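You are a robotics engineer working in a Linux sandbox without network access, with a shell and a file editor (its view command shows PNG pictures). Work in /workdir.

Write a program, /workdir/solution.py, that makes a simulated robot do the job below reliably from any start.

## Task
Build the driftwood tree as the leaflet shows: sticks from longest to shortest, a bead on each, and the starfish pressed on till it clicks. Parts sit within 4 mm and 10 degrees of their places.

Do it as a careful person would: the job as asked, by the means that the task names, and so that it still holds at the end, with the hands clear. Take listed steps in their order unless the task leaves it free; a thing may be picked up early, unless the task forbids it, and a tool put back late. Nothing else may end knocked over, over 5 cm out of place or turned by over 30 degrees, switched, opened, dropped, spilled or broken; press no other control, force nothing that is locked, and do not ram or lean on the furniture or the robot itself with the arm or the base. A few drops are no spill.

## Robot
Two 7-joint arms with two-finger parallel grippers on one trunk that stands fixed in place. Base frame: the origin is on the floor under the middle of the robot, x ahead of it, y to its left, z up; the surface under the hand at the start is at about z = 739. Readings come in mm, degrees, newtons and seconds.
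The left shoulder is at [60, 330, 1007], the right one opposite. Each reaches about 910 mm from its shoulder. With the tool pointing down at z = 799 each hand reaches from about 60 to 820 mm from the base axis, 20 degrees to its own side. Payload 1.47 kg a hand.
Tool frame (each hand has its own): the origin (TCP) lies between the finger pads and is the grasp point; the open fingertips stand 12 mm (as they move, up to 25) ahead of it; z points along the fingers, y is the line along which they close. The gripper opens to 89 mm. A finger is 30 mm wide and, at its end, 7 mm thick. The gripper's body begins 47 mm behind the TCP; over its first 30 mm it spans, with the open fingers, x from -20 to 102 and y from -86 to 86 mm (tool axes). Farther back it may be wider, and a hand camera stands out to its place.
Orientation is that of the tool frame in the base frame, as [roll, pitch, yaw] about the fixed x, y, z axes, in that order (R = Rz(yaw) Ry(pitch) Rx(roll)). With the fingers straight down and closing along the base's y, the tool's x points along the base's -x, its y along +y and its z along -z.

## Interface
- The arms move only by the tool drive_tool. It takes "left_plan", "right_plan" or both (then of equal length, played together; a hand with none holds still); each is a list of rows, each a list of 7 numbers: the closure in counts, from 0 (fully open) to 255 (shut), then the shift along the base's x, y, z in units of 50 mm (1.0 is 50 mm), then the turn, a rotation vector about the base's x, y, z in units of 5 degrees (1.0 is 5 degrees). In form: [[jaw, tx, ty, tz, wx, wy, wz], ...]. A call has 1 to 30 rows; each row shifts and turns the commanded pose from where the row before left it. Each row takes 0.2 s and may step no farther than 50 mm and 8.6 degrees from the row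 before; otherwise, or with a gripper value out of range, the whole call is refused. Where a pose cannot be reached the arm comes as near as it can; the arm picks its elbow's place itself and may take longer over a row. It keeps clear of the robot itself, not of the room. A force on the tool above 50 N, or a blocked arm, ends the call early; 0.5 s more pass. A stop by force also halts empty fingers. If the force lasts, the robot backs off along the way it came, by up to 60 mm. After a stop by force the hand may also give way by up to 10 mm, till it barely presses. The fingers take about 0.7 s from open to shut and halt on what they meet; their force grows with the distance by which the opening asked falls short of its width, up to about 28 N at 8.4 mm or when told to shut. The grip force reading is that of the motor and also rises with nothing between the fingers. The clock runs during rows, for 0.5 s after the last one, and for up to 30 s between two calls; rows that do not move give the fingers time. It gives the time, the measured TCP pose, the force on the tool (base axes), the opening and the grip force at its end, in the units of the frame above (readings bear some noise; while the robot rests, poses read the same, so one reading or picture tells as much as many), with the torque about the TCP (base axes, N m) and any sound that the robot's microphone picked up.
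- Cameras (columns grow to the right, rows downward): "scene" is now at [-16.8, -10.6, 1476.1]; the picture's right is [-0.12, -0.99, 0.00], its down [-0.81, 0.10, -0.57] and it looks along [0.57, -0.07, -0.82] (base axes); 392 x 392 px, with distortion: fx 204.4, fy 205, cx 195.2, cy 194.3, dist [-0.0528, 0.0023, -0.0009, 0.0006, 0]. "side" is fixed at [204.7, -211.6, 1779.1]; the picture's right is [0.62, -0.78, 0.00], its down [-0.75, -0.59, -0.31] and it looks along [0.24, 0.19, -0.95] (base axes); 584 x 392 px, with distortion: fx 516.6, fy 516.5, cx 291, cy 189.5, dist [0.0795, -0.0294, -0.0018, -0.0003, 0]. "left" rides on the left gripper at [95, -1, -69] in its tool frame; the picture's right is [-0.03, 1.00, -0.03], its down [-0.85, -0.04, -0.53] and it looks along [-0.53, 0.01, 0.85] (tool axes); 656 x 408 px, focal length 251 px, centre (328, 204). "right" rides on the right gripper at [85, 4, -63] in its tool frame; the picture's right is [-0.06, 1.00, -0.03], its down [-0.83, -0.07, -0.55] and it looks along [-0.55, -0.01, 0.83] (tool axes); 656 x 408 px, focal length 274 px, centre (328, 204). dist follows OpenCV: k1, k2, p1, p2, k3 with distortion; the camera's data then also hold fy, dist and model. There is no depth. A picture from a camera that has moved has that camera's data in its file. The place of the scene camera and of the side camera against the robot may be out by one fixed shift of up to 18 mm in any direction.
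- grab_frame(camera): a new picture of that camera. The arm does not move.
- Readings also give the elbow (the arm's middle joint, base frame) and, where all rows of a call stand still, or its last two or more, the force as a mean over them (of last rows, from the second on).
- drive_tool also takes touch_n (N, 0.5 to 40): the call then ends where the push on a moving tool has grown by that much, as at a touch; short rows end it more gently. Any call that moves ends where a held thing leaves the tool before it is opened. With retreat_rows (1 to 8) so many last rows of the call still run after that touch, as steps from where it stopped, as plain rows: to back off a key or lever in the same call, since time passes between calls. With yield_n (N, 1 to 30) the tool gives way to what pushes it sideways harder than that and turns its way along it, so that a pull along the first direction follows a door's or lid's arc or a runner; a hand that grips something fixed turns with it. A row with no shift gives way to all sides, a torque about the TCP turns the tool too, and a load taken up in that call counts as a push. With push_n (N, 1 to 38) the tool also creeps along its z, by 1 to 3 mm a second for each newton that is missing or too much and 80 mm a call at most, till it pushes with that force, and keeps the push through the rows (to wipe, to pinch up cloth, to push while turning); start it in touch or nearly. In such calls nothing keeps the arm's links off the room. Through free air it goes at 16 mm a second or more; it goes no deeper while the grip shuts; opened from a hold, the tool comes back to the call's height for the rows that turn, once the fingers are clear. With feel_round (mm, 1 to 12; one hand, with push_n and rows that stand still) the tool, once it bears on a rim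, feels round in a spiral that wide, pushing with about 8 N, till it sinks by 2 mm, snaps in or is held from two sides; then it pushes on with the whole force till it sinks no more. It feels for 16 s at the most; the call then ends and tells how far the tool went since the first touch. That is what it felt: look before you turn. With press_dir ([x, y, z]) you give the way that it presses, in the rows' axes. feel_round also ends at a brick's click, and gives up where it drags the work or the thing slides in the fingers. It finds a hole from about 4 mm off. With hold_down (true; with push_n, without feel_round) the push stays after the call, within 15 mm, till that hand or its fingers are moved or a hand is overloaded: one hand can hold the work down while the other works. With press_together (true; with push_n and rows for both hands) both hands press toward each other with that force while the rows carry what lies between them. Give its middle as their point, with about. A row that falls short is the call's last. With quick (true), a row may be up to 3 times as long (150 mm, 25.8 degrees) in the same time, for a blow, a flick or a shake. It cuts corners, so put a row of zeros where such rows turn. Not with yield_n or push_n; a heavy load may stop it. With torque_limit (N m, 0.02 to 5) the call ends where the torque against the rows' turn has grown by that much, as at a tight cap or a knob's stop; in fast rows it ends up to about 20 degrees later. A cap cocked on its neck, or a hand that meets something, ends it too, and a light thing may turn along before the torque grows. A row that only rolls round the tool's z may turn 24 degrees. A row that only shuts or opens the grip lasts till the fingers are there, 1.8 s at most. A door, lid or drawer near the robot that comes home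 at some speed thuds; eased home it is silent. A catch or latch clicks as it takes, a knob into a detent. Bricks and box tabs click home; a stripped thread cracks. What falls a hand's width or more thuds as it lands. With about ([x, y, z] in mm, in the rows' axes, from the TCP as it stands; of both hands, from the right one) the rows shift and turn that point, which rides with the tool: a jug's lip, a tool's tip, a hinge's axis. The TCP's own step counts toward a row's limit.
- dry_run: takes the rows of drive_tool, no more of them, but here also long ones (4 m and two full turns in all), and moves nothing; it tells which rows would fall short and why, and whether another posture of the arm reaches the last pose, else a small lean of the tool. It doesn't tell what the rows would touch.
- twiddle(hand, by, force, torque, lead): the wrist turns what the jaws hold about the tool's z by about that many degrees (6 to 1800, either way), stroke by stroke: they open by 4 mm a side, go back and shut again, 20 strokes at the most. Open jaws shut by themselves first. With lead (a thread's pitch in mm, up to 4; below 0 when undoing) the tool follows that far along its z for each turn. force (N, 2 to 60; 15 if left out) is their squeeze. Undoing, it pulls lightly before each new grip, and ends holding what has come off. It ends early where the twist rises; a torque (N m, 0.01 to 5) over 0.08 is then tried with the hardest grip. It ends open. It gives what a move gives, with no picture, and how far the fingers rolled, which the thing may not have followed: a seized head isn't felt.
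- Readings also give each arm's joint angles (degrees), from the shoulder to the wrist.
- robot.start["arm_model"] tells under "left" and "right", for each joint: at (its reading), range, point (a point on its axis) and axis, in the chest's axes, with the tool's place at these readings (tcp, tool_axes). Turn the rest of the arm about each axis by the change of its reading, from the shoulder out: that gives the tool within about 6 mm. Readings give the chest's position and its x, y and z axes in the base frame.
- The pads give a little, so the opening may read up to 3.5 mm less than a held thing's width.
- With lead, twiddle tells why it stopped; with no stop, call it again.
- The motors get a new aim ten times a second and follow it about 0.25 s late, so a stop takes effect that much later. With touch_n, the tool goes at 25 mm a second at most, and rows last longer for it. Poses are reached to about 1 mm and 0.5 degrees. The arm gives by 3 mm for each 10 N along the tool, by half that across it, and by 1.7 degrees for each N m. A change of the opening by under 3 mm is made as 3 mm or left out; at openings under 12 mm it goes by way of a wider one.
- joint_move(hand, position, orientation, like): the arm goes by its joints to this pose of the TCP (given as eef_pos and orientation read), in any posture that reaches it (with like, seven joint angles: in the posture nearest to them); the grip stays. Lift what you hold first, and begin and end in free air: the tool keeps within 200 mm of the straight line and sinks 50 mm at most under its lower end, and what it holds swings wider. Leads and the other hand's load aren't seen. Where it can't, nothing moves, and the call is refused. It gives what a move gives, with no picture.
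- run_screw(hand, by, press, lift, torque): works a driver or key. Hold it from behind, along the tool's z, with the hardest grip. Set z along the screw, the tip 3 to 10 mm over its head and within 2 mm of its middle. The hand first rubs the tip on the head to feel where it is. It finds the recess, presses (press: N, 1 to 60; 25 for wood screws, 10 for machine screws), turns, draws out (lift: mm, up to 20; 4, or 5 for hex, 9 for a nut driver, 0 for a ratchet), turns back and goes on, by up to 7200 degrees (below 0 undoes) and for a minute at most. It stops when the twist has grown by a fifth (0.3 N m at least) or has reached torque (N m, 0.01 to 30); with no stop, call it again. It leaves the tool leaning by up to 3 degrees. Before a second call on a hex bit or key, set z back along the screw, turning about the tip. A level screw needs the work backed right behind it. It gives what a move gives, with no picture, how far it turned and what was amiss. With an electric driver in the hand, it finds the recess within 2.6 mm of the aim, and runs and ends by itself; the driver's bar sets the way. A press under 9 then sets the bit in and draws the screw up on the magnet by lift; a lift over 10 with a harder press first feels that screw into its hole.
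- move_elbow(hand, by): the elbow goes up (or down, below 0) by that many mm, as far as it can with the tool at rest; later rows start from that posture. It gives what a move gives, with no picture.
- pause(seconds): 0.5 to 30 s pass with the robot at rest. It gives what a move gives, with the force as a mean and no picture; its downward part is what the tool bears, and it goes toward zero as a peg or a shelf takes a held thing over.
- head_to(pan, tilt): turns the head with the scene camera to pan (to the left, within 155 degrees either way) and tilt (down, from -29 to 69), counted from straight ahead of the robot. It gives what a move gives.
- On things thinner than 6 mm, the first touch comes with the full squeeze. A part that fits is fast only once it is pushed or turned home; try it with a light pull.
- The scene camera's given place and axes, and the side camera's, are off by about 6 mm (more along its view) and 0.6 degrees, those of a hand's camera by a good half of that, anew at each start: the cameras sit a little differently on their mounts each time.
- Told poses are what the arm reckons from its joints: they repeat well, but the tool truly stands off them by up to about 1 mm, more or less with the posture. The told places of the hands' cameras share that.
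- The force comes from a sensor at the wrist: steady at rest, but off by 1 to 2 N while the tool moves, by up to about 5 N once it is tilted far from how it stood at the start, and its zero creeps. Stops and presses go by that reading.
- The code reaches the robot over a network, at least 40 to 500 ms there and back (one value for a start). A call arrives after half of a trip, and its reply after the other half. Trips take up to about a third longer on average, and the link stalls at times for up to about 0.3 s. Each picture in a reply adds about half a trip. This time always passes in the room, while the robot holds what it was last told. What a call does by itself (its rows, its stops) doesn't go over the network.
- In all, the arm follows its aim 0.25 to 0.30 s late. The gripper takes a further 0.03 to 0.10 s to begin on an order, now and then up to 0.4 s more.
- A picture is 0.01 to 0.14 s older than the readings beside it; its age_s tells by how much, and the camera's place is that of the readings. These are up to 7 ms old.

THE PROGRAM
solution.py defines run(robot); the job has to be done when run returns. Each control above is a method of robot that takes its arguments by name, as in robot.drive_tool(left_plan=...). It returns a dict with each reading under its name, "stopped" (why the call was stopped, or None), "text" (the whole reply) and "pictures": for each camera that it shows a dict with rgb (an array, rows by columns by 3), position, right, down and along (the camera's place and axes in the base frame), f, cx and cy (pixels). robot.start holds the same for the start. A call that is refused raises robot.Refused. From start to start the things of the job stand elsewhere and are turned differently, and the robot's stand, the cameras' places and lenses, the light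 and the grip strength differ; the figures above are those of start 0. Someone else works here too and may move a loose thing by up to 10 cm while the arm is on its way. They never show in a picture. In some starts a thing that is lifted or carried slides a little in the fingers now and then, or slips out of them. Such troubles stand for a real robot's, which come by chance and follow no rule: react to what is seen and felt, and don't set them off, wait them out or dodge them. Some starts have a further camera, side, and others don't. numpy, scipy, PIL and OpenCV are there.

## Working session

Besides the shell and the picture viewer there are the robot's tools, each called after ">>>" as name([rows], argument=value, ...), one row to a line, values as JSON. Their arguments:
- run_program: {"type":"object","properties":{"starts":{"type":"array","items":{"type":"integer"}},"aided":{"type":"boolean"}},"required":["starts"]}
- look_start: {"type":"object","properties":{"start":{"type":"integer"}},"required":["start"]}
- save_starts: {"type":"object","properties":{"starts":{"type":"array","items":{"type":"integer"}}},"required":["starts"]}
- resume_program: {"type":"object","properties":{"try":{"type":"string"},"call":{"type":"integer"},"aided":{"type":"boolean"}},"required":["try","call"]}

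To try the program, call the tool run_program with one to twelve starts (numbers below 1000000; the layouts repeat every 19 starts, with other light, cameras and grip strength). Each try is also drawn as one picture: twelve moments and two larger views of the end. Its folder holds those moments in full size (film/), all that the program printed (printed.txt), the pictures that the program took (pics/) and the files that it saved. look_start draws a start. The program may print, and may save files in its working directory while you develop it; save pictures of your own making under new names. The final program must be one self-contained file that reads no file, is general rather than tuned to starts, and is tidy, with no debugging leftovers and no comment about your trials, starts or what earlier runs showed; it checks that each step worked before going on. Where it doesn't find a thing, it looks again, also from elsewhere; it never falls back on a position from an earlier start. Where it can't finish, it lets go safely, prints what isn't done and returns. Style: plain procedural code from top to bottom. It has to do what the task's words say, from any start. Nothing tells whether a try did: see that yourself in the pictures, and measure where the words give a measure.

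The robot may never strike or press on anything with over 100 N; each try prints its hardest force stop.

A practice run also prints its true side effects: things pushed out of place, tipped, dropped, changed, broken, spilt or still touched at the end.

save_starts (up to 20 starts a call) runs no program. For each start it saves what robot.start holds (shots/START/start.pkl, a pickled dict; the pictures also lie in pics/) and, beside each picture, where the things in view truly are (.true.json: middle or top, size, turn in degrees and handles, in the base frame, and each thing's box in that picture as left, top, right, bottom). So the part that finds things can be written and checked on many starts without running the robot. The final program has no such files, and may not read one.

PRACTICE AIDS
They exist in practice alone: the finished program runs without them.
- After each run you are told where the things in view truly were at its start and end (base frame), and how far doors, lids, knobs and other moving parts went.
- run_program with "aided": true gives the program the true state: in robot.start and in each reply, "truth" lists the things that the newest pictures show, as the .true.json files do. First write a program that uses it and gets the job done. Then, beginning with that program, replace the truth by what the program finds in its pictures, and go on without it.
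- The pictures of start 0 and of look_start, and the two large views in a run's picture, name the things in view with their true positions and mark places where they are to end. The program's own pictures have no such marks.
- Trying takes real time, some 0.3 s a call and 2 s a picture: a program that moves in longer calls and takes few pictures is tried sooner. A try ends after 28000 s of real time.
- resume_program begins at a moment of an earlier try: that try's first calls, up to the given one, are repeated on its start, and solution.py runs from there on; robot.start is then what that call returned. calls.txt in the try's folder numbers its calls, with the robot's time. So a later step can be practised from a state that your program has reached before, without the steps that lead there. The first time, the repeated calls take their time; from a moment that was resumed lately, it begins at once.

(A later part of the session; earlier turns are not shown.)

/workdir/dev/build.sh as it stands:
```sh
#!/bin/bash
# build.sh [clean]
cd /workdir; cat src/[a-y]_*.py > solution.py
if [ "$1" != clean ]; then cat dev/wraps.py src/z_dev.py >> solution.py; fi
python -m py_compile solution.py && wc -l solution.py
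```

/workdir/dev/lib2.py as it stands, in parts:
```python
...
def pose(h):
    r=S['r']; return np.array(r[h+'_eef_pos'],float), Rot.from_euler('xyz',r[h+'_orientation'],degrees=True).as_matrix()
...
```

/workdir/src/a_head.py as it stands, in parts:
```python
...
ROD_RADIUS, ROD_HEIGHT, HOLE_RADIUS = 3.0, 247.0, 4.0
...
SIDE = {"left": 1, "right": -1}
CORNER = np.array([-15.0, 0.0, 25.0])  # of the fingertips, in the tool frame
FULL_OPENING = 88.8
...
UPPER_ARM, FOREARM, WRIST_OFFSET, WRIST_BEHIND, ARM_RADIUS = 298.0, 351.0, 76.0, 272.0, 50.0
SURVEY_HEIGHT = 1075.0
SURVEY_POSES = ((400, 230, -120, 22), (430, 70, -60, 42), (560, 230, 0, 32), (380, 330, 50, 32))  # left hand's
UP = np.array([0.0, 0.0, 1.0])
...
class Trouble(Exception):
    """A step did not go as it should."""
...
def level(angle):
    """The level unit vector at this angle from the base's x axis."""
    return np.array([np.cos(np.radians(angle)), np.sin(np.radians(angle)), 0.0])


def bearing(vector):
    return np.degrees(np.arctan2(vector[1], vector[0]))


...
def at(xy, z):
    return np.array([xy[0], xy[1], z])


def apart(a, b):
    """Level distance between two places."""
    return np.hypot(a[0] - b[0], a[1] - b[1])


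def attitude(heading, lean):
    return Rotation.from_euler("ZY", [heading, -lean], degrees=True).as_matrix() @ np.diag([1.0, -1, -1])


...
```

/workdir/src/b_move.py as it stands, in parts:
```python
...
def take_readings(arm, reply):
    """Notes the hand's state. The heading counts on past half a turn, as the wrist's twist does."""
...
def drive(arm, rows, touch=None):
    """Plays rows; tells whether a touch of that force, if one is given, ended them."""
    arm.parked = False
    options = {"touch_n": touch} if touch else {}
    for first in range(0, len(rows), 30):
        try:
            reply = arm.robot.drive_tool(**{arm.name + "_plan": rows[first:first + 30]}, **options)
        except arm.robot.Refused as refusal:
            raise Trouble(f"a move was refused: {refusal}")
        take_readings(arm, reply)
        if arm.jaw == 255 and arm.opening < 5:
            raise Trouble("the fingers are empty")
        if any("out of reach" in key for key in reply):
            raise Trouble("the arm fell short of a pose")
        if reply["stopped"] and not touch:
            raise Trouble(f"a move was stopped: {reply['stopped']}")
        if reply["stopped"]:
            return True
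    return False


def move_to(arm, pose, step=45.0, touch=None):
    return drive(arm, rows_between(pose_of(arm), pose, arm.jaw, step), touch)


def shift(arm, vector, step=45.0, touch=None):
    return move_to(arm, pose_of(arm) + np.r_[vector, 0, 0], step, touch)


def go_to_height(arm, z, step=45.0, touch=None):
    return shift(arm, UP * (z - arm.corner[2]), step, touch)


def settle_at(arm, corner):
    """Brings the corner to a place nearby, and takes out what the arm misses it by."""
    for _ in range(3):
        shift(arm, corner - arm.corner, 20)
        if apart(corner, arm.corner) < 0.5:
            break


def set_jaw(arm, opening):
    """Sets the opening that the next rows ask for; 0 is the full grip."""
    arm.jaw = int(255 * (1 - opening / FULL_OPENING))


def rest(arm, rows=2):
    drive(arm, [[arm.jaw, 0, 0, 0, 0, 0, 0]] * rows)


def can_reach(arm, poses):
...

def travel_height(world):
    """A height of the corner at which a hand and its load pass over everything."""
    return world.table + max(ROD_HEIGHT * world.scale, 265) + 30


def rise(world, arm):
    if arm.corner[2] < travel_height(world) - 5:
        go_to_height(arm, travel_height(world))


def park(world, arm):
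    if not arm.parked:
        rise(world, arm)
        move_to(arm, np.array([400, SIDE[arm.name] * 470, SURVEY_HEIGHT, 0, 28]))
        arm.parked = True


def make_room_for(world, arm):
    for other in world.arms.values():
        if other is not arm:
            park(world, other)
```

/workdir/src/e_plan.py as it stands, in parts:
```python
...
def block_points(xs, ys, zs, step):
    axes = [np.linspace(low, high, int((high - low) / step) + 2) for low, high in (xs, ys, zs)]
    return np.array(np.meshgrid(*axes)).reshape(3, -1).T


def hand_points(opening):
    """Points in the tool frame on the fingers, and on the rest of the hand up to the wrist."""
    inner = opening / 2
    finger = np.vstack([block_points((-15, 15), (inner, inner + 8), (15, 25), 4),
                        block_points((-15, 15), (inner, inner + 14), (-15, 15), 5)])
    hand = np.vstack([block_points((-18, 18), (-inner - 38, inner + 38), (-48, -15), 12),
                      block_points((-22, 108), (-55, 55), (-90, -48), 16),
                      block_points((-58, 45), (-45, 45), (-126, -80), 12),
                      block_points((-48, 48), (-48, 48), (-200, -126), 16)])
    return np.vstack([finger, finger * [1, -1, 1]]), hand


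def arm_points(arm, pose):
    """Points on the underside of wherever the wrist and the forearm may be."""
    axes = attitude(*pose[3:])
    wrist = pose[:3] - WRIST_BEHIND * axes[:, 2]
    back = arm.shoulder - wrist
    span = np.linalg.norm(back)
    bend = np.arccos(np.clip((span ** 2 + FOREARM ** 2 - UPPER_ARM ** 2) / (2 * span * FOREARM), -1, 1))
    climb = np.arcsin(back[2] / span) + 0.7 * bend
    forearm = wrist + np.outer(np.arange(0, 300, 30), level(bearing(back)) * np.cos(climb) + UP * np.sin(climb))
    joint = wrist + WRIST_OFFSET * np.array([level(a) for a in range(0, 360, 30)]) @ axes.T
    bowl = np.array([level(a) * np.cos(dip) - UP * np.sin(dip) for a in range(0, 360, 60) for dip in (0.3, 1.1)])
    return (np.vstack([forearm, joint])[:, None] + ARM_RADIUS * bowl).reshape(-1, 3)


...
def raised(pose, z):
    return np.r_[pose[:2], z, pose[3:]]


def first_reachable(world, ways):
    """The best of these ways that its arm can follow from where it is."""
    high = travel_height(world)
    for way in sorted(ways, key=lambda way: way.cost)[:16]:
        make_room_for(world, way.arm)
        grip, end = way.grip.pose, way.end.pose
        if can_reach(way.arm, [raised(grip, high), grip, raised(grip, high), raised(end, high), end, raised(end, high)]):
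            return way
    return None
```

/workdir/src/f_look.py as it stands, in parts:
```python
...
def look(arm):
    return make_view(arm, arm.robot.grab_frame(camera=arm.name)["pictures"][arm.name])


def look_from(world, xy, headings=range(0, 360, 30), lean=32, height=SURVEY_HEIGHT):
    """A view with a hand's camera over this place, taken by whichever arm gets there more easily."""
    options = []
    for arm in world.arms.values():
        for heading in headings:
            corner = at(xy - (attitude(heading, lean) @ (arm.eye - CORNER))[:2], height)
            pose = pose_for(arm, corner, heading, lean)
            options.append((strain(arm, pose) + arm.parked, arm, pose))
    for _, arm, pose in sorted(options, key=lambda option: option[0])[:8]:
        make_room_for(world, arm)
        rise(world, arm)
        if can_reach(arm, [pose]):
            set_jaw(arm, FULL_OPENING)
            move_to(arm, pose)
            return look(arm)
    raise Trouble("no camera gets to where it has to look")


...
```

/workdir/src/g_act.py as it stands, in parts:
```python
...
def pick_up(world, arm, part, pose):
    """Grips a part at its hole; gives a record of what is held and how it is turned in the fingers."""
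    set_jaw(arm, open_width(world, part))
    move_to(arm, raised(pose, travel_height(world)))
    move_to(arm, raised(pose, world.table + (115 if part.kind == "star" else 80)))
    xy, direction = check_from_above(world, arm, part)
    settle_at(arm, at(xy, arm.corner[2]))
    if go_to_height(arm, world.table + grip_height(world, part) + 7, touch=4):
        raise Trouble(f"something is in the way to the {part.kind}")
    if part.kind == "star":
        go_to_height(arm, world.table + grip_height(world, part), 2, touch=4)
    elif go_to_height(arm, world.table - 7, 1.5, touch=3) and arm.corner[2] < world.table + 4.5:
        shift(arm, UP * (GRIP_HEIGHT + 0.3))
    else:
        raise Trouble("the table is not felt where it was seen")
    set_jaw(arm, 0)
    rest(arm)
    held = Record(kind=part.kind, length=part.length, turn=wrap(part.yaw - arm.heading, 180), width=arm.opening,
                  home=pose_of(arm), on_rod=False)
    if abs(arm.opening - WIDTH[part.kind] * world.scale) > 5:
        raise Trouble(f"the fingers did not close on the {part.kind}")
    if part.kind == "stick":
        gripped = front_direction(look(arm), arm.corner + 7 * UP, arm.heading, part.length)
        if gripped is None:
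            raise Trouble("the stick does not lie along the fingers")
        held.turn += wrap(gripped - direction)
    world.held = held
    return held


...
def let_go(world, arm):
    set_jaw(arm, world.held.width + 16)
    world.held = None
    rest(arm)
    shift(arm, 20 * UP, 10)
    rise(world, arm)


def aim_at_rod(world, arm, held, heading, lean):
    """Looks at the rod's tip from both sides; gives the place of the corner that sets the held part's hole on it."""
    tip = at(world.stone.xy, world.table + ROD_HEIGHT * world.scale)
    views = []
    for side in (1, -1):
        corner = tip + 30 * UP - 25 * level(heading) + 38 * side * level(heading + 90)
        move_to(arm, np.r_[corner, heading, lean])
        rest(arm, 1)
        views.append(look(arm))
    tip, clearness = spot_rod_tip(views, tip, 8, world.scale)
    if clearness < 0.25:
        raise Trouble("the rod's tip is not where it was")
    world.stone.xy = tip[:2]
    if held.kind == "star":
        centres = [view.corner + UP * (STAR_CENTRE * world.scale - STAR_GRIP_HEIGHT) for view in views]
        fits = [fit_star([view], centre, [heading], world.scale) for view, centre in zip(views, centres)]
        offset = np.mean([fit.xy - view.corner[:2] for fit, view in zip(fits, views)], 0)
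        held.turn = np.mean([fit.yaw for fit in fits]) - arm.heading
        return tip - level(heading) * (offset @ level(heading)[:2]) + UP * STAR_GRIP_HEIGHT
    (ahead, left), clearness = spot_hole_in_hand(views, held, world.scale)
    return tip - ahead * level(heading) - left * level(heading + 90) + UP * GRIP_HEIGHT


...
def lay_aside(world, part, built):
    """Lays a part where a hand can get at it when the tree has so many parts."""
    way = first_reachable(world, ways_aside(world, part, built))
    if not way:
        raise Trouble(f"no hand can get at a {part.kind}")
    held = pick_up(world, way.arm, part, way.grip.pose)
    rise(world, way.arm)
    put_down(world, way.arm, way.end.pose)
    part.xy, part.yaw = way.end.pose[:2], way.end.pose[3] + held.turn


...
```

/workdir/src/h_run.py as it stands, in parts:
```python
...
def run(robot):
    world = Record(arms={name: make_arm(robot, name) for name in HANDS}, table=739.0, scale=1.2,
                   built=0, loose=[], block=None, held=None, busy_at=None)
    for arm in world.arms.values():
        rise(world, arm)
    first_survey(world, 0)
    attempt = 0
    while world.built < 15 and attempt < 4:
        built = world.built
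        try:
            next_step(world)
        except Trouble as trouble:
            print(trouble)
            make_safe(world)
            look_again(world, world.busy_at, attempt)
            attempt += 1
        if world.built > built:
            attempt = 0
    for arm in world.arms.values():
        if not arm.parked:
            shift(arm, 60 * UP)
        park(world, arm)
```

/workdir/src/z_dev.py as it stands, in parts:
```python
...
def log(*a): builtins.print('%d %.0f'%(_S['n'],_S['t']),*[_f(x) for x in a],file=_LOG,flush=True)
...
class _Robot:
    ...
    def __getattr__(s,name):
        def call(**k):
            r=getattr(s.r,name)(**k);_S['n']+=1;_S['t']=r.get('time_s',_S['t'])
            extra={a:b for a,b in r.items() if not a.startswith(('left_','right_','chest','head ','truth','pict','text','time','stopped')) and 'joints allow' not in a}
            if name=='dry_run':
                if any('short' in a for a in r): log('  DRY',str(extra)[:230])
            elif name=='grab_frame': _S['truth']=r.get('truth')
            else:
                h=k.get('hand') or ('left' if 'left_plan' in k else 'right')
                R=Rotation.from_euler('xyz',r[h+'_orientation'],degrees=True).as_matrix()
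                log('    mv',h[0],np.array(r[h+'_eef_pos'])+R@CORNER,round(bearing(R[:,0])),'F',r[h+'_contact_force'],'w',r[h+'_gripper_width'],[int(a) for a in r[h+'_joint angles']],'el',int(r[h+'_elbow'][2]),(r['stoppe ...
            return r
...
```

```bash
cd /workdir; python - <<'E'
s=open('src/e_plan.py').read()
s=s.replace('''    hand = np.vstack([block_points((-18, 18), (-inner - 38, inner + 38), (-48, -15), 12),
                      block_points((-22, 108), (-55, 55), (-90, -48), 16),
''','''    hand = np.vstack([block_points((-15, 15), (-inner - 20, inner + 20), (-30, -15), 12),
                      block_points((-18, 18), (-inner - 40, inner + 40), (-75, -32), 12),
                      block_points((-22, 30), (-55, 55), (-90, -48), 16),
                      block_points((30, 108), (-25, 25), (-90, -50), 16),
''')
s=s.replace('''    forearm = wrist + np.outer(np.arange(0, 300, 30), level(bearing(back)) * np.cos(climb) + UP * np.sin(climb))
    joint = wrist + WRIST_OFFSET * np.array([level(a) for a in range(0, 360, 30)]) @ axes.T
''','''    along = level(bearing(back)) * np.cos(climb) + UP * np.sin(climb)
    forearm = wrist + np.outer(np.arange(0, 300, 30), along)
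    sides = bearing(along @ axes) + np.array([-30, 0, 30] if pose[4] < 35 else [-45, 0, 45, 135, 180, 225])
    joint = wrist + WRIST_OFFSET * np.array([level(side) for side in sides]) @ axes.T
''')
open('src/e_plan.py','w').write(s)
E
python dev/plan_sim.py runs/011_start1/world.pkl; dev/build.sh
```

```text
runs/011_start1/world.pkl [ASIDE bead13 [608 -25]->[ 500 -125] lean 30 2.8 1s] [ASIDE stick0 [582  96]->[550 100] lean 30 2.1 0s] s0l:1.0 b1l:0.2 [ASIDE stick2 [452 190]->[475 150] lean 30 2.6 0s] s2r:0.9 b3l:0.5 s4r:6.1 b5l:0.8 [ASIDE stick6 [ 596 -167]->[ 475 -175] lean 10 4.7 0s] s6l:1.2 b7l:0.0 s8r:4.0 b9l:0.3 s10l:0.6 b11l:0.5 s12l:0.9 b13l:0.3 s14r:3.1 6
1186 solution.py
```

>>> run_program(starts=[1], aided=true)

```text
start 1: the program crashed; ended at 631 s after 346 calls; force stops 0; side effects: none; picture: runs/012_start1/film.png
truly, at the start (base frame, mm): stone tree base middle [490.0, 5.0, 860.0], turned 171.0 degrees; driftwood stick middle [583.0, 96.0, 744.0], turned 91.0 degrees; sea glass bead middle [395.0, -186.0, 742.0], turned -64.0 degrees; driftwood stick middle [453.0, 190.0, 744.0], turned -99.0 degrees; sea glass bead middle [347.0, -233.0, 742.0], turned 112.0 degrees; driftwood stick middle [333.0, 277.0, 744.0], turned 141.0 degrees; sea glass bead middle [357.0, -83.0, 742.0], turned -158.0 degrees; driftwood stick middle [596.0, -167.0, 744.0], turned -83.0 degrees; sea glass bead middle [609.0, -26.0, 742.0], turned 66.0 degrees; driftwood stick middle [298.0, 99.0, 744.0], turned 172.0 degrees; sea glass bead middle [447.0, -206.0, 742.0], turned -95.0 degrees; driftwood stick middle [545.0, 264.0, 744.0], turned -173.0 degrees; sea glass bead middle [297.0, -153.0, 742.0], turned -25.0 degrees; driftwood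 stick middle [435.0, -112.0, 744.0], turned 5.0 degrees; sea glass bead middle [378.0, -154.0, 742.0], turned 66.0 degrees; starfish topper middle [538.0, -243.0, 785.0], turned -56.0 degrees
truly, at the end (base frame, mm): stone tree base middle [490.0, 5.0, 860.0], turned 171.0 degrees; driftwood stick middle [490.0, 5.0, 783.0], turned 171.0 degrees; sea glass bead middle [395.0, -186.0, 742.0], turned -64.0 degrees; driftwood stick middle [490.0, 6.0, 810.0], turned -167.0 degrees; sea glass bead middle [347.0, -233.0, 742.0], turned 112.0 degrees; driftwood stick middle [490.0, 5.0, 838.0], turned 151.0 degrees; sea glass bead middle [357.0, -83.0, 742.0], turned -158.0 degrees; driftwood stick middle [596.0, -161.0, 744.0], turned -83.0 degrees; sea glass bead middle [500.0, -126.0, 742.0], turned 94.0 degrees; driftwood stick middle [298.0, 99.0, 744.0], turned 172.0 degrees; driftwood stick middle [545.0, 264.0, 744.0], turned -173.0 degrees; sea glass bead middle [491.0, 5.0, 852.0], turned 1.0 degrees; driftwood stick middle [435.0, -112.0, 744.0], turned 5.0 degrees; sea glass bead middle [491.0, 6.0, 796.0], turned 85.0 degrees; starfish topper middle [538.0, -243.0, 785.0], turned -56.0 degrees; tin middle [406.0, 440.0, 748.0], turned -168.0 degrees
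the fingers are empty
the arm fell short of a pose
the arm fell short of a pose
Traceback (most recent call last):
  File "solution.py", line 1108, in run
    next_step(world)
    ~~~~~~~~~^^^^^^^
  File "solution.py", line 1095, in next_step
    lay_aside(world, parts[0], world.built)
    ~~~~~~~~~^^^^^^^^^^^^^^^^^^^^^^^^^^^^^^
  File "solution.py", line 1158, in g
    t=time.process_time();r=f(*a,**k);t=time.process_time()-t
                            ~^^^^^^^^
  File "solution.py", line 1035, in lay_aside
    put_down(world, way.arm, way.end.pose)
    ~~~~~~~~^^^^^^^^^^^^^^^^^^^^^^^^^^^^^^
  File "solution.py", line 927, in put_down
    move_to(arm, raised(pose, travel_height(world)))
    ~~~~~~~^^^^^^^^^^^^^^^^^^^^^^^^^^^^^^^^^^^^^^^^^
  File "solution.py", line 155, in move_to
    return drive(arm, rows_between(pose_of(arm), pose, arm.jaw, step), touch)
  File "solution.py", line 146, in drive
    raise Trouble("the arm fell short of a pose")
<run_path>.Trouble: the arm fell short of a pose

During handling of the above exception, another exception occurred:

Traceback (most recent call last):
  File "solution.py", line 1184, in run
    try:_run(_Robot(robot))
        ~~~~^^^^^^^^^^^^^^^
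  File "solution.py", line 1112, in run
    look_again(world, world.busy_at, attempt)
    ~~~~~~~~~~^^^^^^^^^^^^^^^^^^^^^^^^^^^^^^^
  File "solution.py", line 1158, in g
    t=time.process_time();r=f(*a,**k);t=time.process_time()-t
                            ~^^^^^^^^
  File "solution.py", line 871, in look_again
    views = sweep(world, 35 * (attempt % 3 - 1))
  File "solution.py", line 804, in sweep
    make_room_for(world, arm)
    ~~~~~~~~~~~~~^^^^^^^^^^^^
  File "solution.py", line 214, in make_room_for
    park(world, other)
    ~~~~^^^^^^^^^^^^^^
  File "solution.py", line 207, in park
    move_to(arm, np.array([400, SIDE[arm.name] * 470, SURVEY_HEIGHT, 0, 28]))
    ~~~~~~~^^^^^^^^^^^^^^^^^^^^^^^^^^^^^^^^^^^^^^^^^^^^^^^^^^^^^^^^^^^^^^^^^^
  File "solution.py", line 155, in move_to
    return drive(arm, rows_between(pose_of(arm), pose, arm.jaw, step), touch)
  File "solution.py", line 146, in drive
    raise Trouble("the arm fell short of a pose")
<run_path>.Trouble: the arm fell short of a pose
```

```bash
cd /workdir; L=runs/012_start1/log.txt; grep -v -e "  mv " -e truth $L | tail -n +17 | grep -v -e first_reach -e pick_up -e front_dir -e aim_at -e ">lead" -e ">start_on" | cut -c1-170 | head -70; tail -1 $L
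```

```text
33 48 >lay_aside  {xy=[608.7, -26.5] yaw=-38.11 length=25.95 width=19.46 kind=bead colour=green number=None} 13
33 48   ways_aside -> 26 cpu 1.5
38 61   check_from_above -> ([609.2, -25.5] -38.11) 
53 91 >lay_aside  {xy=[582.6, 95.6] yaw=-87.1 length=203.08 width=24.74 kind=stick colour=wood number=0} 0
53 91   ways_aside -> 26 
57 96   check_from_above -> ([582.6, 96.6] -87.1) 
72 124 >add_to_tree  {arm=left part={xy=[550.0, 100.0] yaw=-59.53 length=203.08 width=24.74 kind=stick colour=wood number=0} grip={cost=0.38 pose=[550.0, 100.0, 738.3, -5
75 129   check_from_above -> ([549.5, 100.0] -58.49) 
91 153   spot_rod_tip -> ([490.5, 5.0, 981.6] 0.79) 
91 153   spot_hole_in_hand -> ([1.0, -0.8] 0.76) 
99 175   DRY {'left hand would fall short': 'row 2, 3 (row 2: joint 3, 5, 7 at its end (1 is at the shoulder); short by 21.0 mm and 5.0 degrees; another posture of the ar
100 175   DRY {'left hand would fall short': 'row 2, 3 (row 2: joint 3, 5, 7 at its end (1 is at the shoulder); short by 21.0 mm and 5.0 degrees; another posture of the a
101 175 >add_to_tree  {arm=left part={xy=[377.3, -153.9] yaw=-26.85 length=24.16 width=17.88 kind=bead colour=green number=None} grip={cost=0.05 pose=[377.3, -153.9, 738.
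104 183   check_from_above -> ([378.3, -152.9] -26.85) 
119 208   spot_rod_tip -> ([490.0, 5.8, 983.1] 0.79) 
119 208   spot_hole_in_hand -> ([0.0, -0.6] 0.76) 
128 232 >lay_aside  {xy=[452.1, 190.4] yaw=79.66 length=177.2 width=26.21 kind=stick colour=wood number=1} 2
128 232   ways_aside -> 30 
129 232   DRY {'left hand would fall short': 'row 2, 3, 4, 5 (row 2: joint 6, 7 at its end (1 is at the shoulder); short by 72.0 mm and 26.0 degrees; another posture of t
134 245   check_from_above -> ([453.1, 190.4] 78.34) 
149 274 >add_to_tree  {arm=right part={xy=[450.0, 150.0] yaw=29.46 length=177.2 width=26.21 kind=stick colour=wood number=1} grip={cost=0.14 pose=[450.0, 150.0, 738.3, 29
152 278   check_from_above -> ([447.5, 149.5] 28.56) 
162 295 PRINT the fingers are empty
162 295 >make_safe 
164 298 >look_again  [450.0, 150.0] 0
168 300 >add_to_tree  {arm=right part={xy=[447.0, 145.3] yaw=29.31 length=177.91 width=25.43 kind=stick colour=wood number=1} grip={cost=1.65 pose=[447.0, 145.3, 738.3, 2
171 305   check_from_above -> ([447.0, 143.8] 29.21) 
185 325   spot_rod_tip -> ([490.2, 4.5, 982.6] 0.81) 
185 325   spot_hole_in_hand -> ([1.6, -0.8] 0.76) 
196 351 >add_to_tree  {arm=left part={xy=[446.4, -205.4] yaw=-7.77 length=24.05 width=18.84 kind=bead colour=white number=None} grip={cost=0.02 pose=[446.4, -205.4, 738.3
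199 359   check_from_above -> ([447.4, -205.9] -7.77) 
214 384   spot_rod_tip -> ([489.7, 6.0, 983.6] 0.76) 
214 384   spot_hole_in_hand -> ([0.0, -1.0] 0.63) 
221 403 >lay_aside  {xy=[333.2, 276.3] yaw=-37.51 length=153.01 width=23.57 kind=stick colour=wood number=2} 4
221 403   ways_aside -> 30 
222 403   DRY {'left hand would fall short': 'row 6, 8 (row 6: joint 5, 6 at its end (1 is at the shoulder); short by 40.0 mm and 8.0 degrees; another posture of the arm 
226 408   check_from_above -> ([332.7, 276.3] -37.46) 
241 436 >add_to_tree  {arm=left part={xy=[450.0, 125.0] yaw=-0.74 length=153.01 width=23.57 kind=stick colour=wood number=2} grip={cost=1.27 pose=[450.0, 125.0, 738.3, -0
244 441   check_from_above -> ([448.5, 125.0] -0.38) 
260 464   spot_rod_tip -> ([490.5, 5.8, 982.1] 0.69) 
260 464   spot_hole_in_hand -> ([1.0, -1.2] 0.71) 
270 483 >add_to_tree  {arm=left part={xy=[296.8, -151.5] yaw=72.63 length=27.5 width=20.51 kind=bead colour=blue number=None} grip={cost=0.28 pose=[296.8, -151.5, 738.3, 
273 488   check_from_above -> ([296.8, -152.0] 72.63) 
288 511   spot_rod_tip -> ([490.5, 5.5, 981.1] 0.8) 
288 511   spot_hole_in_hand -> ([-0.2, -0.6] 0.77) 
295 529 >lay_aside  {xy=[596.3, -167.4] yaw=-83.23 length=128.88 width=24.6 kind=stick colour=wood number=3} 6
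295 529   ways_aside -> 26 
300 539   check_from_above -> ([596.3, -166.4] 95.36) 
310 561 PRINT the arm fell short of a pose
310 561 >make_safe 
317 576 >look_again  [596.3, -167.4] 0
320 579 >lay_aside  {xy=[595.7, -161.1] yaw=-83.39 length=130.26 width=25.25 kind=stick colour=wood number=3} 6
320 579   ways_aside -> 26 
324 587   check_from_above -> ([595.2, -162.6] -83.34) 
332 603 PRINT the arm fell short of a pose
332 603 >make_safe 
339 618 >look_again  [595.7, -161.1] 1
343 625   DRY {'right hand would fall short': "row 5, 6, 7, 8, 9 (row 5: the arm would meet the robot's body; short by 15.0 mm and 26.0 degrees; another posture of the ar
344 625   DRY {'right hand would fall short': "row 4, 5, 6, 7 (row 4: the arm would meet the robot's body; short by 12.0 mm and 17.0 degrees; another posture of the arm r
345 625   DRY {'right hand would fall short': "row 5, 6 (row 5: the arm would meet the robot's body; short by 12.0 mm and 23.0 degrees; another posture of the arm reaches
346 631 Traceback (most recent call last):
  File "solution.py", line 1108, in run
    next_step(world)
    ~~~~~~~~~^^^^^^^
  File "solution.py", line 1095, in next_step
    lay_aside(world, parts[0], world.built)
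    ~~~~~~~~~^^^^^^^^^^^^^^^^^^^^^^^^^^^^^^
  File "solution.py", line 1158, in g
    t=time.process_time();r=f(*a,**k);t=time.process_time()-t
                            ~^^^^^^^^
346 631 END real 498.06 cpu 13.65
```

View /workdir/runs/012_start1/film.png

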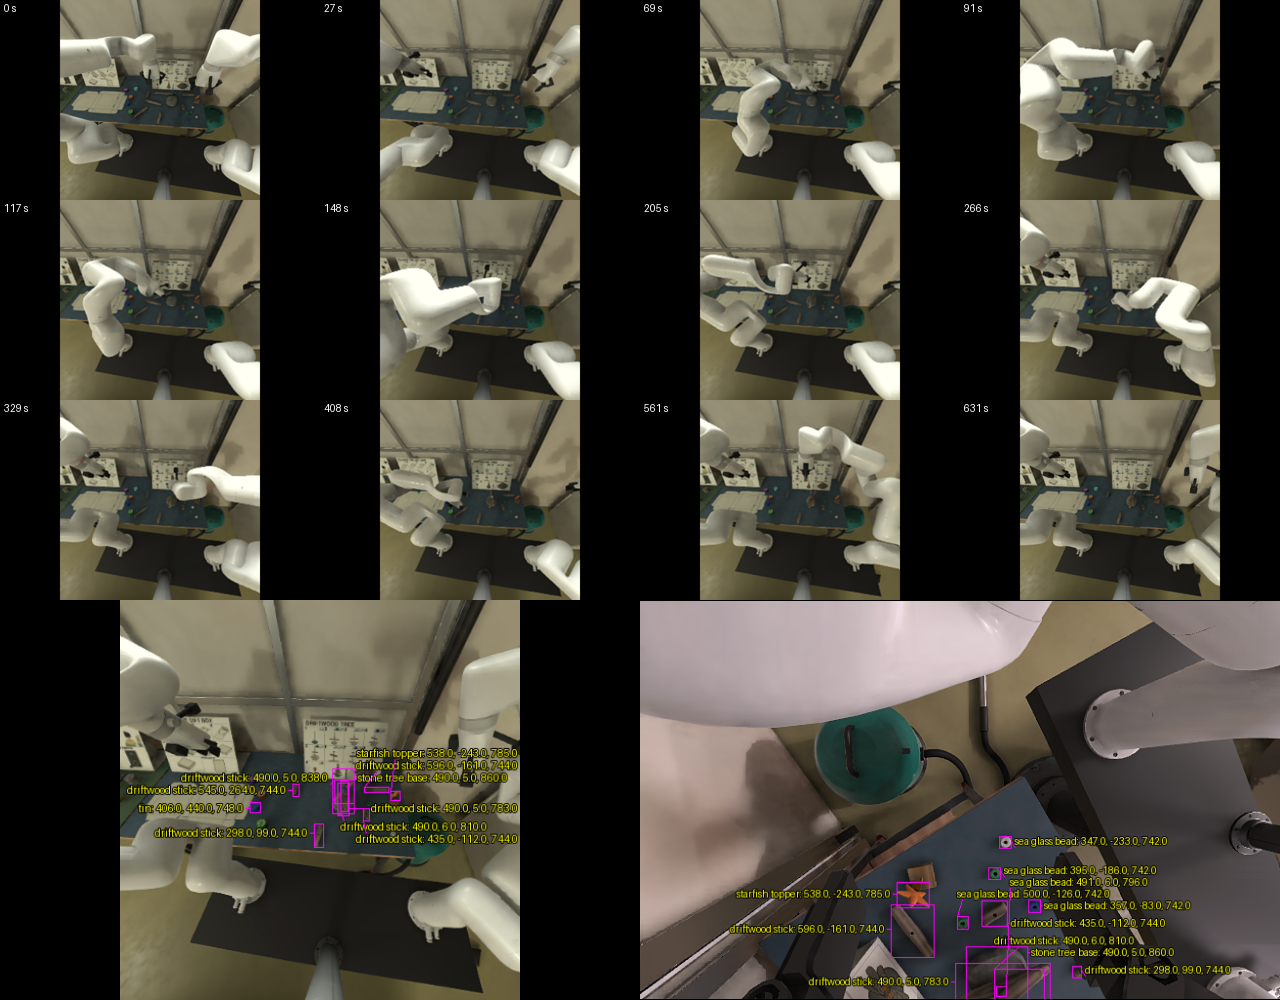

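```bash
cd /workdir; L=runs/012_start1/log.txt; awk '$1>=73 && $1<=98' $L | grep -v -e '>' -e pick_up -e first_re| cut -c1-175; echo; awk '$1>=157 && $1<=163' $L | grep "mv" | cut -c1-240; echo; awk '$1>=296 && $1<=311' $L | grep "mv" | cut -c1-140 | sed -n '1,3p;9,20p'
```

```text
73 127     mv l [549.5, 100.1, 1030.9] -60 F (0.2 -0.1 -0.2) w 39.6 (45 -13 -27 132 67 32 -95) el 1303  
74 129     mv l [550.8, 100.1, 817.3] -59 F (0.2 -0.5 0.7) w 39.6 (43 15 -30 135 112 46 -141) el 1276  
75 129    truth ((stone tre (490.0 5.0 860.0) 171.0 0) (driftwood (550.0 100.0 744.0) 120.0 0))
76 130     mv l [549.4, 99.3, 817.8] -59 F (0.3 -0.1 0.5) w 39.6 (43 15 -30 135 112 46 -141) el 1277  
77 132     mv l [549.2, 100.7, 816.5] -59 F (-0.1 -0.1 0.5) w 39.6 (43 15 -30 135 112 46 -141) el 1277  
78 133     mv l [549.2, 99.1, 817.4] -59 F (-0.1 0.0 0.3) w 39.6 (43 15 -30 135 112 46 -141) el 1277  
79 136     mv l [549.3, 100.0, 745.3] -59 F (-0.2 -0.1 0.5) w 39.6 (42 29 -29 132 121 54 -149) el 1241  
80 139     mv l [549.4, 100.3, 736.2] -59 F (0.4 -0.5 0.5) w 39.6 (41 30 -29 132 122 55 -150) el 1236 stopped in row 8 (left hand): the force on the tool changed by as much 
81 140     mv l [549.1, 100.1, 737.2] -59 F (0.0 -0.3 0.1) w 39.6 (41 30 -29 132 122 55 -150) el 1236  
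82 142     mv l [549.3, 100.0, 737.3] -59 F (0.0 -0.5 0.0) w 23.7 (41 30 -29 132 122 55 -150) el 1236  
83 142    truth ((stone tre (490.0 5.0 860.0) 171.0 0) (driftwood (549.0 99.0 744.0) 121.0 0))
84 144     mv l [549.4, 99.5, 762.5] -59 F (-0.2 0.4 0.0) w 23.7 (42 25 -29 133 119 52 -147) el 1251  
85 146     mv l [549.3, 99.9, 1032.3] -59 F (0.1 0.2 -0.3) w 23.2 (43 -13 -26 132 68 32 -95) el 1303  
86 148     mv l [471.8, 45.7, 1015.8] -9 F (0.0 0.4 0.1) w 23.2 (-31 -23 81 124 136 -23 -96) el 1279  
87 150     mv l [472.0, 45.6, 1016.2] -9 F (-0.1 0.4 0.1) w 23.2 (-31 -23 80 124 136 -23 -96) el 1279  
88 150    truth ((stone tre (490.0 5.0 860.0) 171.0 0) (driftwood (473.0 45.0 1024.0) 171.0 0))
89 152     mv l [460.8, -30.0, 1015.3] -9 F (0.4 -0.3 0.3) w 23.2 (-51 -26 105 109 142 -30 -96) el 1261  
90 153     mv l [460.5, -29.4, 1015.7] -9 F (0.3 0.2 -0.1) w 23.2 (-51 -26 104 109 142 -30 -96) el 1262  
91 153    truth ((stone tre (490.0 5.0 860.0) 171.0 0) (driftwood (461.0 -30.0 1023.0) 171.0 0))
92 155     mv l [490.1, 5.9, 989.7] -9 F (0.2 -0.2 -0.1) w 23.2 (-51 -28 100 117 139 -21 -94) el 1259  
93 158     mv l [489.7, 6.1, 976.1] -9 F (0.2 0.1 -0.1) w 23.2 (-52 -30 101 118 139 -19 -92) el 1254  
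94 166     mv l [490.3, 6.6, 784.4] -9 F (-0.2 -0.1 0.2) w 23.2 (-59 -67 113 123 156 4 -76) el 1098  
95 169     mv l [489.8, 5.9, 774.9] -9 F (0.0 0.3 0.9) w 23.2 (-60 -67 114 122 161 4 -81) el 1098 stopped in row 10 (left hand): the force on the tool changed by as muc 
96 170     mv l [489.8, 5.9, 774.9] -9 F (0.2 0.2 0.2) w 40.5 (-60 -67 114 122 161 4 -81) el 1098  
97 172     mv l [489.8, 6.4, 794.4] -8 F (0.0 0.5 -0.1) w 40.5 (-59 -65 113 123 156 3 -78) el 1112  
98 175     mv l [488.9, 5.0, 1032.5] -9 F (-0.4 0.2 0.4) w 40.5 (-51 -18 103 113 130 -31 -92) el 1281  

157 288     mv r [446.8, 148.8, 735.9] 30 F (-1.4 0.0 0.8) w 40.5 (67 34 -12 116 -139 29 165) el 1217 stopped in row 9 (right hand): the force on the tool changed by as muc 
158 289     mv r [448.1, 148.8, 737.6] 30 F (-1.1 -0.2 0.4) w 40.5 (67 34 -12 116 -139 29 164) el 1217  
159 291     mv r [447.7, 148.8, 737.6] 30 F (-1.2 0.0 0.4) w 23.2 (67 34 -12 116 -139 29 164) el 1218  
161 293     mv r [447.0, 148.6, 762.0] 30 F (-1.4 0.1 0.1) w 23.2 (67 31 -12 118 -137 27 161) el 1232  
162 295     mv r [447.1, 148.6, 1023.5] 30 F (-1.5 -0.4 0.4) w 0.0 (71 0 -19 121 -80 18 92) el 1300 stopped in row 7 (right hand): the held thing left the tool; the comma {'heard': 'thud'}
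163 297     mv r [447.2, 148.9, 1024.1] 30 F (-1.3 0.0 0.2) w 40.0 (71 0 -19 121 -81 18 93) el 1300  

296 532     mv l [399.8, 469.3, 1074.5] 0 F (-0.1 -0.2 0.5) w 36.8 (-109 48 129 112 133 -75 -155) el 1227  
298 537     mv r [597.6, -167.8, 1031.9] 96 F (0.2 -0.8 -0.2) w 39.6 (139 -52 -85 79 -44 93 -51) el 1190  
299 539     mv r [594.2, -166.6, 816.6] 97 F (-0.4 -0.5 -0.3) w 39.6 (135 -65 -98 101 -59 70 -46) el 1123  
306 551     mv r [596.4, -165.7, 736.5] 97 F (0.3 -0.7 0.1) w 39.6 (137 -70 -106 102 -66 63 -45) el 1091  
307 553     mv r [596.4, -165.8, 736.5] 97 F (0.1 -0.7 0.2) w 23.7 (137 -70 -106 102 -66 63 -45) el 1091  
309 557     mv r [596.9, -166.3, 1030.8] 97 F (0.2 -0.7 -0.2) w 23.7 (139 -51 -85 79 -44 93 -51) el 1191  
310 561     mv r [518.4, 68.0, 1033.0] 7 F (0.1 -0.7 0.0) w 23.7 (175 -49 -94 72 -58 94 61) el 1196  {'right hand out of reach, approached a
311 564     mv r [595.4, -165.4, 1032.0] 96 F (0.3 -0.7 0.0) w 23.7 (142 -65 -72 78 -59 103 -44) el 1144  
```

```bash
cd /workdir
python - <<'E'
s=open('src/b_move.py').read()
a=s.index('def settle_at');b=s.index('def set_jaw')
s=s[:a]+'''def settle_at(arm, corner):
    """Brings the corner to a place nearby, and takes out what the arm misses it by."""
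    shift(arm, corner - arm.corner, 30)
    if apart(corner, arm.corner) > 0.7:
        shift(arm, (corner - arm.corner) * 0.6)


'''+s[b:]
a=s.index('def travel_height')
s=s[:a]+'''def carry_height(world):
    """A height of the corner at which a hand and its load pass over everything."""
    return world.table + max(ROD_HEIGHT * world.scale, 255) + 28


def swing_height(world):
    """The same for a move by the joints, in which the hand may sag."""
    return carry_height(world) + 40


def rise(arm, z):
    if arm.corner[2] < z - 5:
        go_to_height(arm, z)


def swing_to(world, arm, pose):
    """Takes an empty hand to a pose high up, with the arm unwound and its elbow up; tells whether it got there."""
    rise(arm, swing_height(world))
    axes, side = attitude(*pose[3:]), SIDE[arm.name]
    outward = bearing(pose[:3] - WRIST_BEHIND * axes[:, 2] - arm.shoulder)
    try:
        reply = arm.robot.joint_move(hand=arm.name, position=(pose[:3] - axes @ CORNER).tolist(),
                                     orientation=Rotation.from_matrix(axes).as_euler("xyz", degrees=True).tolist(),
                                     like=[-side * outward, -15, 0, 125, 0, 65 - pose[4], side * (pose[3] - outward)])
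    except arm.robot.Refused:
        return can_reach(arm, [pose]) and not move_to(arm, pose)
    arm.parked, arm.heading = False, pose[3]
    take_readings(arm, reply)
    if reply["stopped"]:
        raise Trouble(f"a move was stopped: {reply['stopped']}")
    return True


def park(world, arm):
    for x, y in ((400, 470), (480, 420), (420, 330)):
        arm.parked = arm.parked or swing_to(world, arm, np.array([x, SIDE[arm.name] * y, swing_height(world), 0, 28]))
    if not arm.parked:
        raise Trouble("an arm does not get out of the way")


'''+s[s.index('def make_room_for'):]
s=s.replace('''        if arm.jaw == 255 and arm.opening < 5:''','''        if arm.jaw == 255 and arm.opening < 5 or "left the tool" in (reply["stopped"] or ""):''')
open('src/b_move.py','w').write(s)

s=open('src/e_plan.py').read()
a=s.index('def first_reachable')
s=s[:a]+'''def approach(world, ways):
    """Brings a hand over its part for the best of these ways that the arm can follow, and gives that way."""
    high = carry_height(world)
    for way in sorted(ways, key=lambda way: way.cost)[:12]:
        make_room_for(world, way.arm)
        grip, end = way.grip.pose, way.end.pose
        if swing_to(world, way.arm, raised(grip, swing_height(world))) and can_reach(
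                way.arm, [grip, raised(grip, high), raised(end, high), end, raised(end, swing_height(world))]):
            return way
    return None


'''
open('src/e_plan.py','w').write(s)

s=open('src/f_look.py').read()
s=s.replace('''        rise(world, arm)
        if can_reach(arm, [pose]):
            set_jaw(arm, FULL_OPENING)
            move_to(arm, pose)
            return look(arm)
''','''        if swing_to(world, arm, pose):
            return look_wide(arm)
''').replace('''        rise(world, arm)
        set_jaw(arm, FULL_OPENING)
''','').replace('''            if can_reach(arm, [pose]):
                move_to(arm, pose)
                own.append(look(arm))
''','''            if swing_to(world, arm, pose):
                own.append(look_wide(arm))
''').replace(", lean=32, height=SURVEY_HEIGHT",", lean=32").replace("[:2], height)","[:2], swing_height(world))").replace("SURVEY_HEIGHT","swing_height(world)")
s=s.replace('''def look_from''','''def look_wide(arm):
    if arm.jaw:
        set_jaw(arm, FULL_OPENING)
        rest(arm, 1)
    return look(arm)


def look_from''')
open('src/f_look.py','w').write(s)

s=open('src/g_act.py').read()
s=s.replace('''    move_to(arm, raised(pose, travel_height(world)))
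    move_to(arm, raised(pose, world.table +''','''    move_to(arm, raised(pose, world.table +''')
s=s.replace("    settle_at(arm, at(xy, arm.corner[2]))\n","    move_to(arm, np.r_[xy, arm.corner[2] - 15, pose[3:]])\n")
s=s.replace("travel_height","carry_height").replace("    shift(arm, 20 * UP, 10)\n    rise(world, arm)","    shift(arm, 20 * UP, 10)\n    rise(arm, swing_height(world))").replace("rise(world, arm)","rise(arm, carry_height(world))").replace("rise(world, way.arm)","rise(way.arm, carry_height(world))").replace("first_reachable","approach")
s=s.replace("        rest(arm, 1)\n","").replace("tip + 30 * UP","tip + 28 * UP")
open('src/g_act.py','w').write(s)
s=open('src/h_run.py').read()
s=s.replace("first_reachable","approach").replace("rise(world, arm)","rise(arm, swing_height(world))").replace("""        if not arm.parked:
            shift(arm, 60 * UP)
""","").replace("scale=1.2","scale=1.16")
open('src/h_run.py','w').write(s)
s=open('src/a_head.py').read()
s=s.replace("SURVEY_HEIGHT = 1075.0\n","")
open('src/a_head.py','w').write(s)
s=open('src/z_dev.py').read()
s=s.replace("            r=getattr(s.r,name)(**k);_S","            try:r=getattr(s.r,name)(**k)\n            except s.Refused as e: log('  REFUSED',name,k.get('position'),k.get('like'),str(e)[:200]);raise\n            _S")
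open('src/z_dev.py','w').write(s)
E
sed -i 's/first_reachable //' dev/wraps.py; dev/build.sh
cat > dev/lg.sh <<'E'
#!/bin/bash
# brief log
grep -v -e "  mv " -e truth -e pick_up -e front_dir -e aim_at -e ">lead" -e ">start_on" -e '^[0-9]* [0-9]*     {' -e check_from -e ways_aside $1/log.txt | sed -E 's/ length=[0-9.]* width=[0-9.]*//; s/ number=None//; s/ lift=0.0//g; s/kind=//; s/colour=//; s/spot_//; s/another posture.*//' | awk '/rod_tip/{printf "%s",$0;next} /hole_in/{print $3,$4,$5,$6,$7;next} {print}' | cut -c1-${2:-235}
E
chmod +x dev/lg.sh
```

```text
1207 solution.py
```

>>> run_program(starts=[4,5], aided=true)

```text
start 4: the program ran to its end; ended at 637 s after 402 calls; force stops 0; side effects: none; picture: runs/013_start4/film.png
truly, at the start (base frame, mm): stone tree base middle [428.0, -10.0, 868.0], turned -16.0 degrees; driftwood stick middle [287.0, 235.0, 755.0], turned -96.0 degrees; sea glass bead middle [396.0, -120.0, 752.0], turned 130.0 degrees; driftwood stick middle [555.0, 175.0, 755.0], turned 78.0 degrees; sea glass bead middle [263.0, -73.0, 752.0], turned 177.0 degrees; driftwood stick middle [459.0, 167.0, 755.0], turned -74.0 degrees; sea glass bead middle [361.0, 137.0, 752.0], turned 66.0 degrees; driftwood stick middle [575.0, 335.0, 755.0], turned -170.0 degrees; sea glass bead middle [388.0, 177.0, 752.0], turned 116.0 degrees; driftwood stick middle [561.0, -166.0, 755.0], turned -72.0 degrees; sea glass bead middle [313.0, -150.0, 752.0], turned -77.0 degrees; driftwood stick middle [318.0, 68.0, 755.0], turned 90.0 degrees; sea glass bead middle [264.0, -252.0, 752.0], turned -8.0 degrees; driftwood stick middle [438.0, -174.0, 755.0], turned 87.0 degrees; sea glass bead middle [361.0, -181.0, 752.0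], turned -93.0 degrees; starfish topper middle [502.0, -228.0, 795.0], turned 18.0 degrees
truly, at the end (base frame, mm): stone tree base middle [428.0, -10.0, 868.0], turned -16.0 degrees; driftwood stick middle [428.0, -10.0, 792.0], turned 167.0 degrees; sea glass bead middle [396.0, -120.0, 752.0], turned 130.0 degrees; driftwood stick middle [428.0, -11.0, 819.0], turned -170.0 degrees; sea glass bead middle [263.0, -73.0, 752.0], turned 177.0 degrees; driftwood stick middle [428.0, -10.0, 846.0], turned -31.0 degrees; sea glass bead middle [361.0, 137.0, 752.0], turned 66.0 degrees; driftwood stick middle [428.0, -11.0, 873.0], turned -177.0 degrees; sea glass bead middle [427.0, -11.0, 886.0], turned 117.0 degrees; driftwood stick middle [561.0, -166.0, 755.0], turned -72.0 degrees; sea glass bead middle [428.0, -10.0, 832.0], turned -90.0 degrees; driftwood stick middle [318.0, 68.0, 755.0], turned 90.0 degrees; sea glass bead middle [428.0, -11.0, 859.0], turned -8.0 degrees; driftwood stick middle [438.0, -174.0, 755.0], turned 87.0 degrees; sea glass bead middle [428.0, -10.0, 805.0], turned -110.0 degrees; starfish topper middle [502.0, -228.0, 795.0], turned 18.0 degrees
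the hole does not go over the rod
no hand can get at a stick
no hand can get at a stick
no hand can get at a stick
no hand can get at a stick

start 5: the program ran to its end; ended at 114 s after 80 calls; force stops 0; side effects: none; picture: runs/013_start5/film.png
truly, at the start (base frame, mm): stone tree base middle [545.0, 29.0, 887.0], turned -78.0 degrees; driftwood stick middle [501.0, 245.0, 757.0], turned -70.0 degrees; sea glass bead middle [382.0, -182.0, 754.0], turned -87.0 degrees; driftwood stick middle [347.0, 219.0, 757.0], turned -96.0 degrees; sea glass bead middle [328.0, -220.0, 754.0], turned 121.0 degrees; driftwood stick middle [434.0, 205.0, 757.0], turned 85.0 degrees; sea glass bead middle [378.0, 100.0, 754.0], turned -154.0 degrees; driftwood stick middle [660.0, -69.0, 757.0], turned -89.0 degrees; sea glass bead middle [496.0, -92.0, 754.0], turned 178.0 degrees; driftwood stick middle [640.0, 347.0, 757.0], turned 8.0 degrees; sea glass bead middle [330.0, -62.0, 754.0], turned 76.0 degrees; driftwood stick middle [437.0, -18.0, 757.0], turned -75.0 degrees; sea glass bead middle [473.0, -181.0, 754.0], turned -47.0 degrees; driftwood stick middle [628.0, 76.0, 757.0], turned 110.0 degrees; sea glass bead middle [389.0, -109.0, 754.0], turned 142.0 degrees; starfish topper middle [556.0, -182.0, 803.0], turned -164.0 degrees
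truly, at the end (base frame, mm): stone tree base middle [545.0, 29.0, 887.0], turned -78.0 degrees; driftwood stick middle [501.0, 245.0, 757.0], turned -70.0 degrees; sea glass bead middle [382.0, -182.0, 754.0], turned -87.0 degrees; driftwood stick middle [347.0, 219.0, 757.0], turned -96.0 degrees; sea glass bead middle [328.0, -220.0, 754.0], turned 121.0 degrees; driftwood stick middle [434.0, 205.0, 757.0], turned 85.0 degrees; sea glass bead middle [378.0, 100.0, 754.0], turned -154.0 degrees; driftwood stick middle [660.0, -69.0, 757.0], turned -89.0 degrees; sea glass bead middle [496.0, -92.0, 754.0], turned 178.0 degrees; driftwood stick middle [640.0, 347.0, 757.0], turned 8.0 degrees; sea glass bead middle [330.0, -62.0, 754.0], turned 76.0 degrees; driftwood stick middle [437.0, -18.0, 757.0], turned -75.0 degrees; sea glass bead middle [473.0, -181.0, 754.0], turned -47.0 degrees; driftwood stick middle [628.0, 76.0, 757.0], turned 110.0 degrees; sea glass bead middle [389.0, -109.0, 754.0], turned 142.0 degrees; starfish topper middle [556.0, -182.0, 803.0], turned -164.0 degrees
no hand can get at a stick
no hand can get at a stick
no hand can get at a stick
no hand can get at a stick
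```

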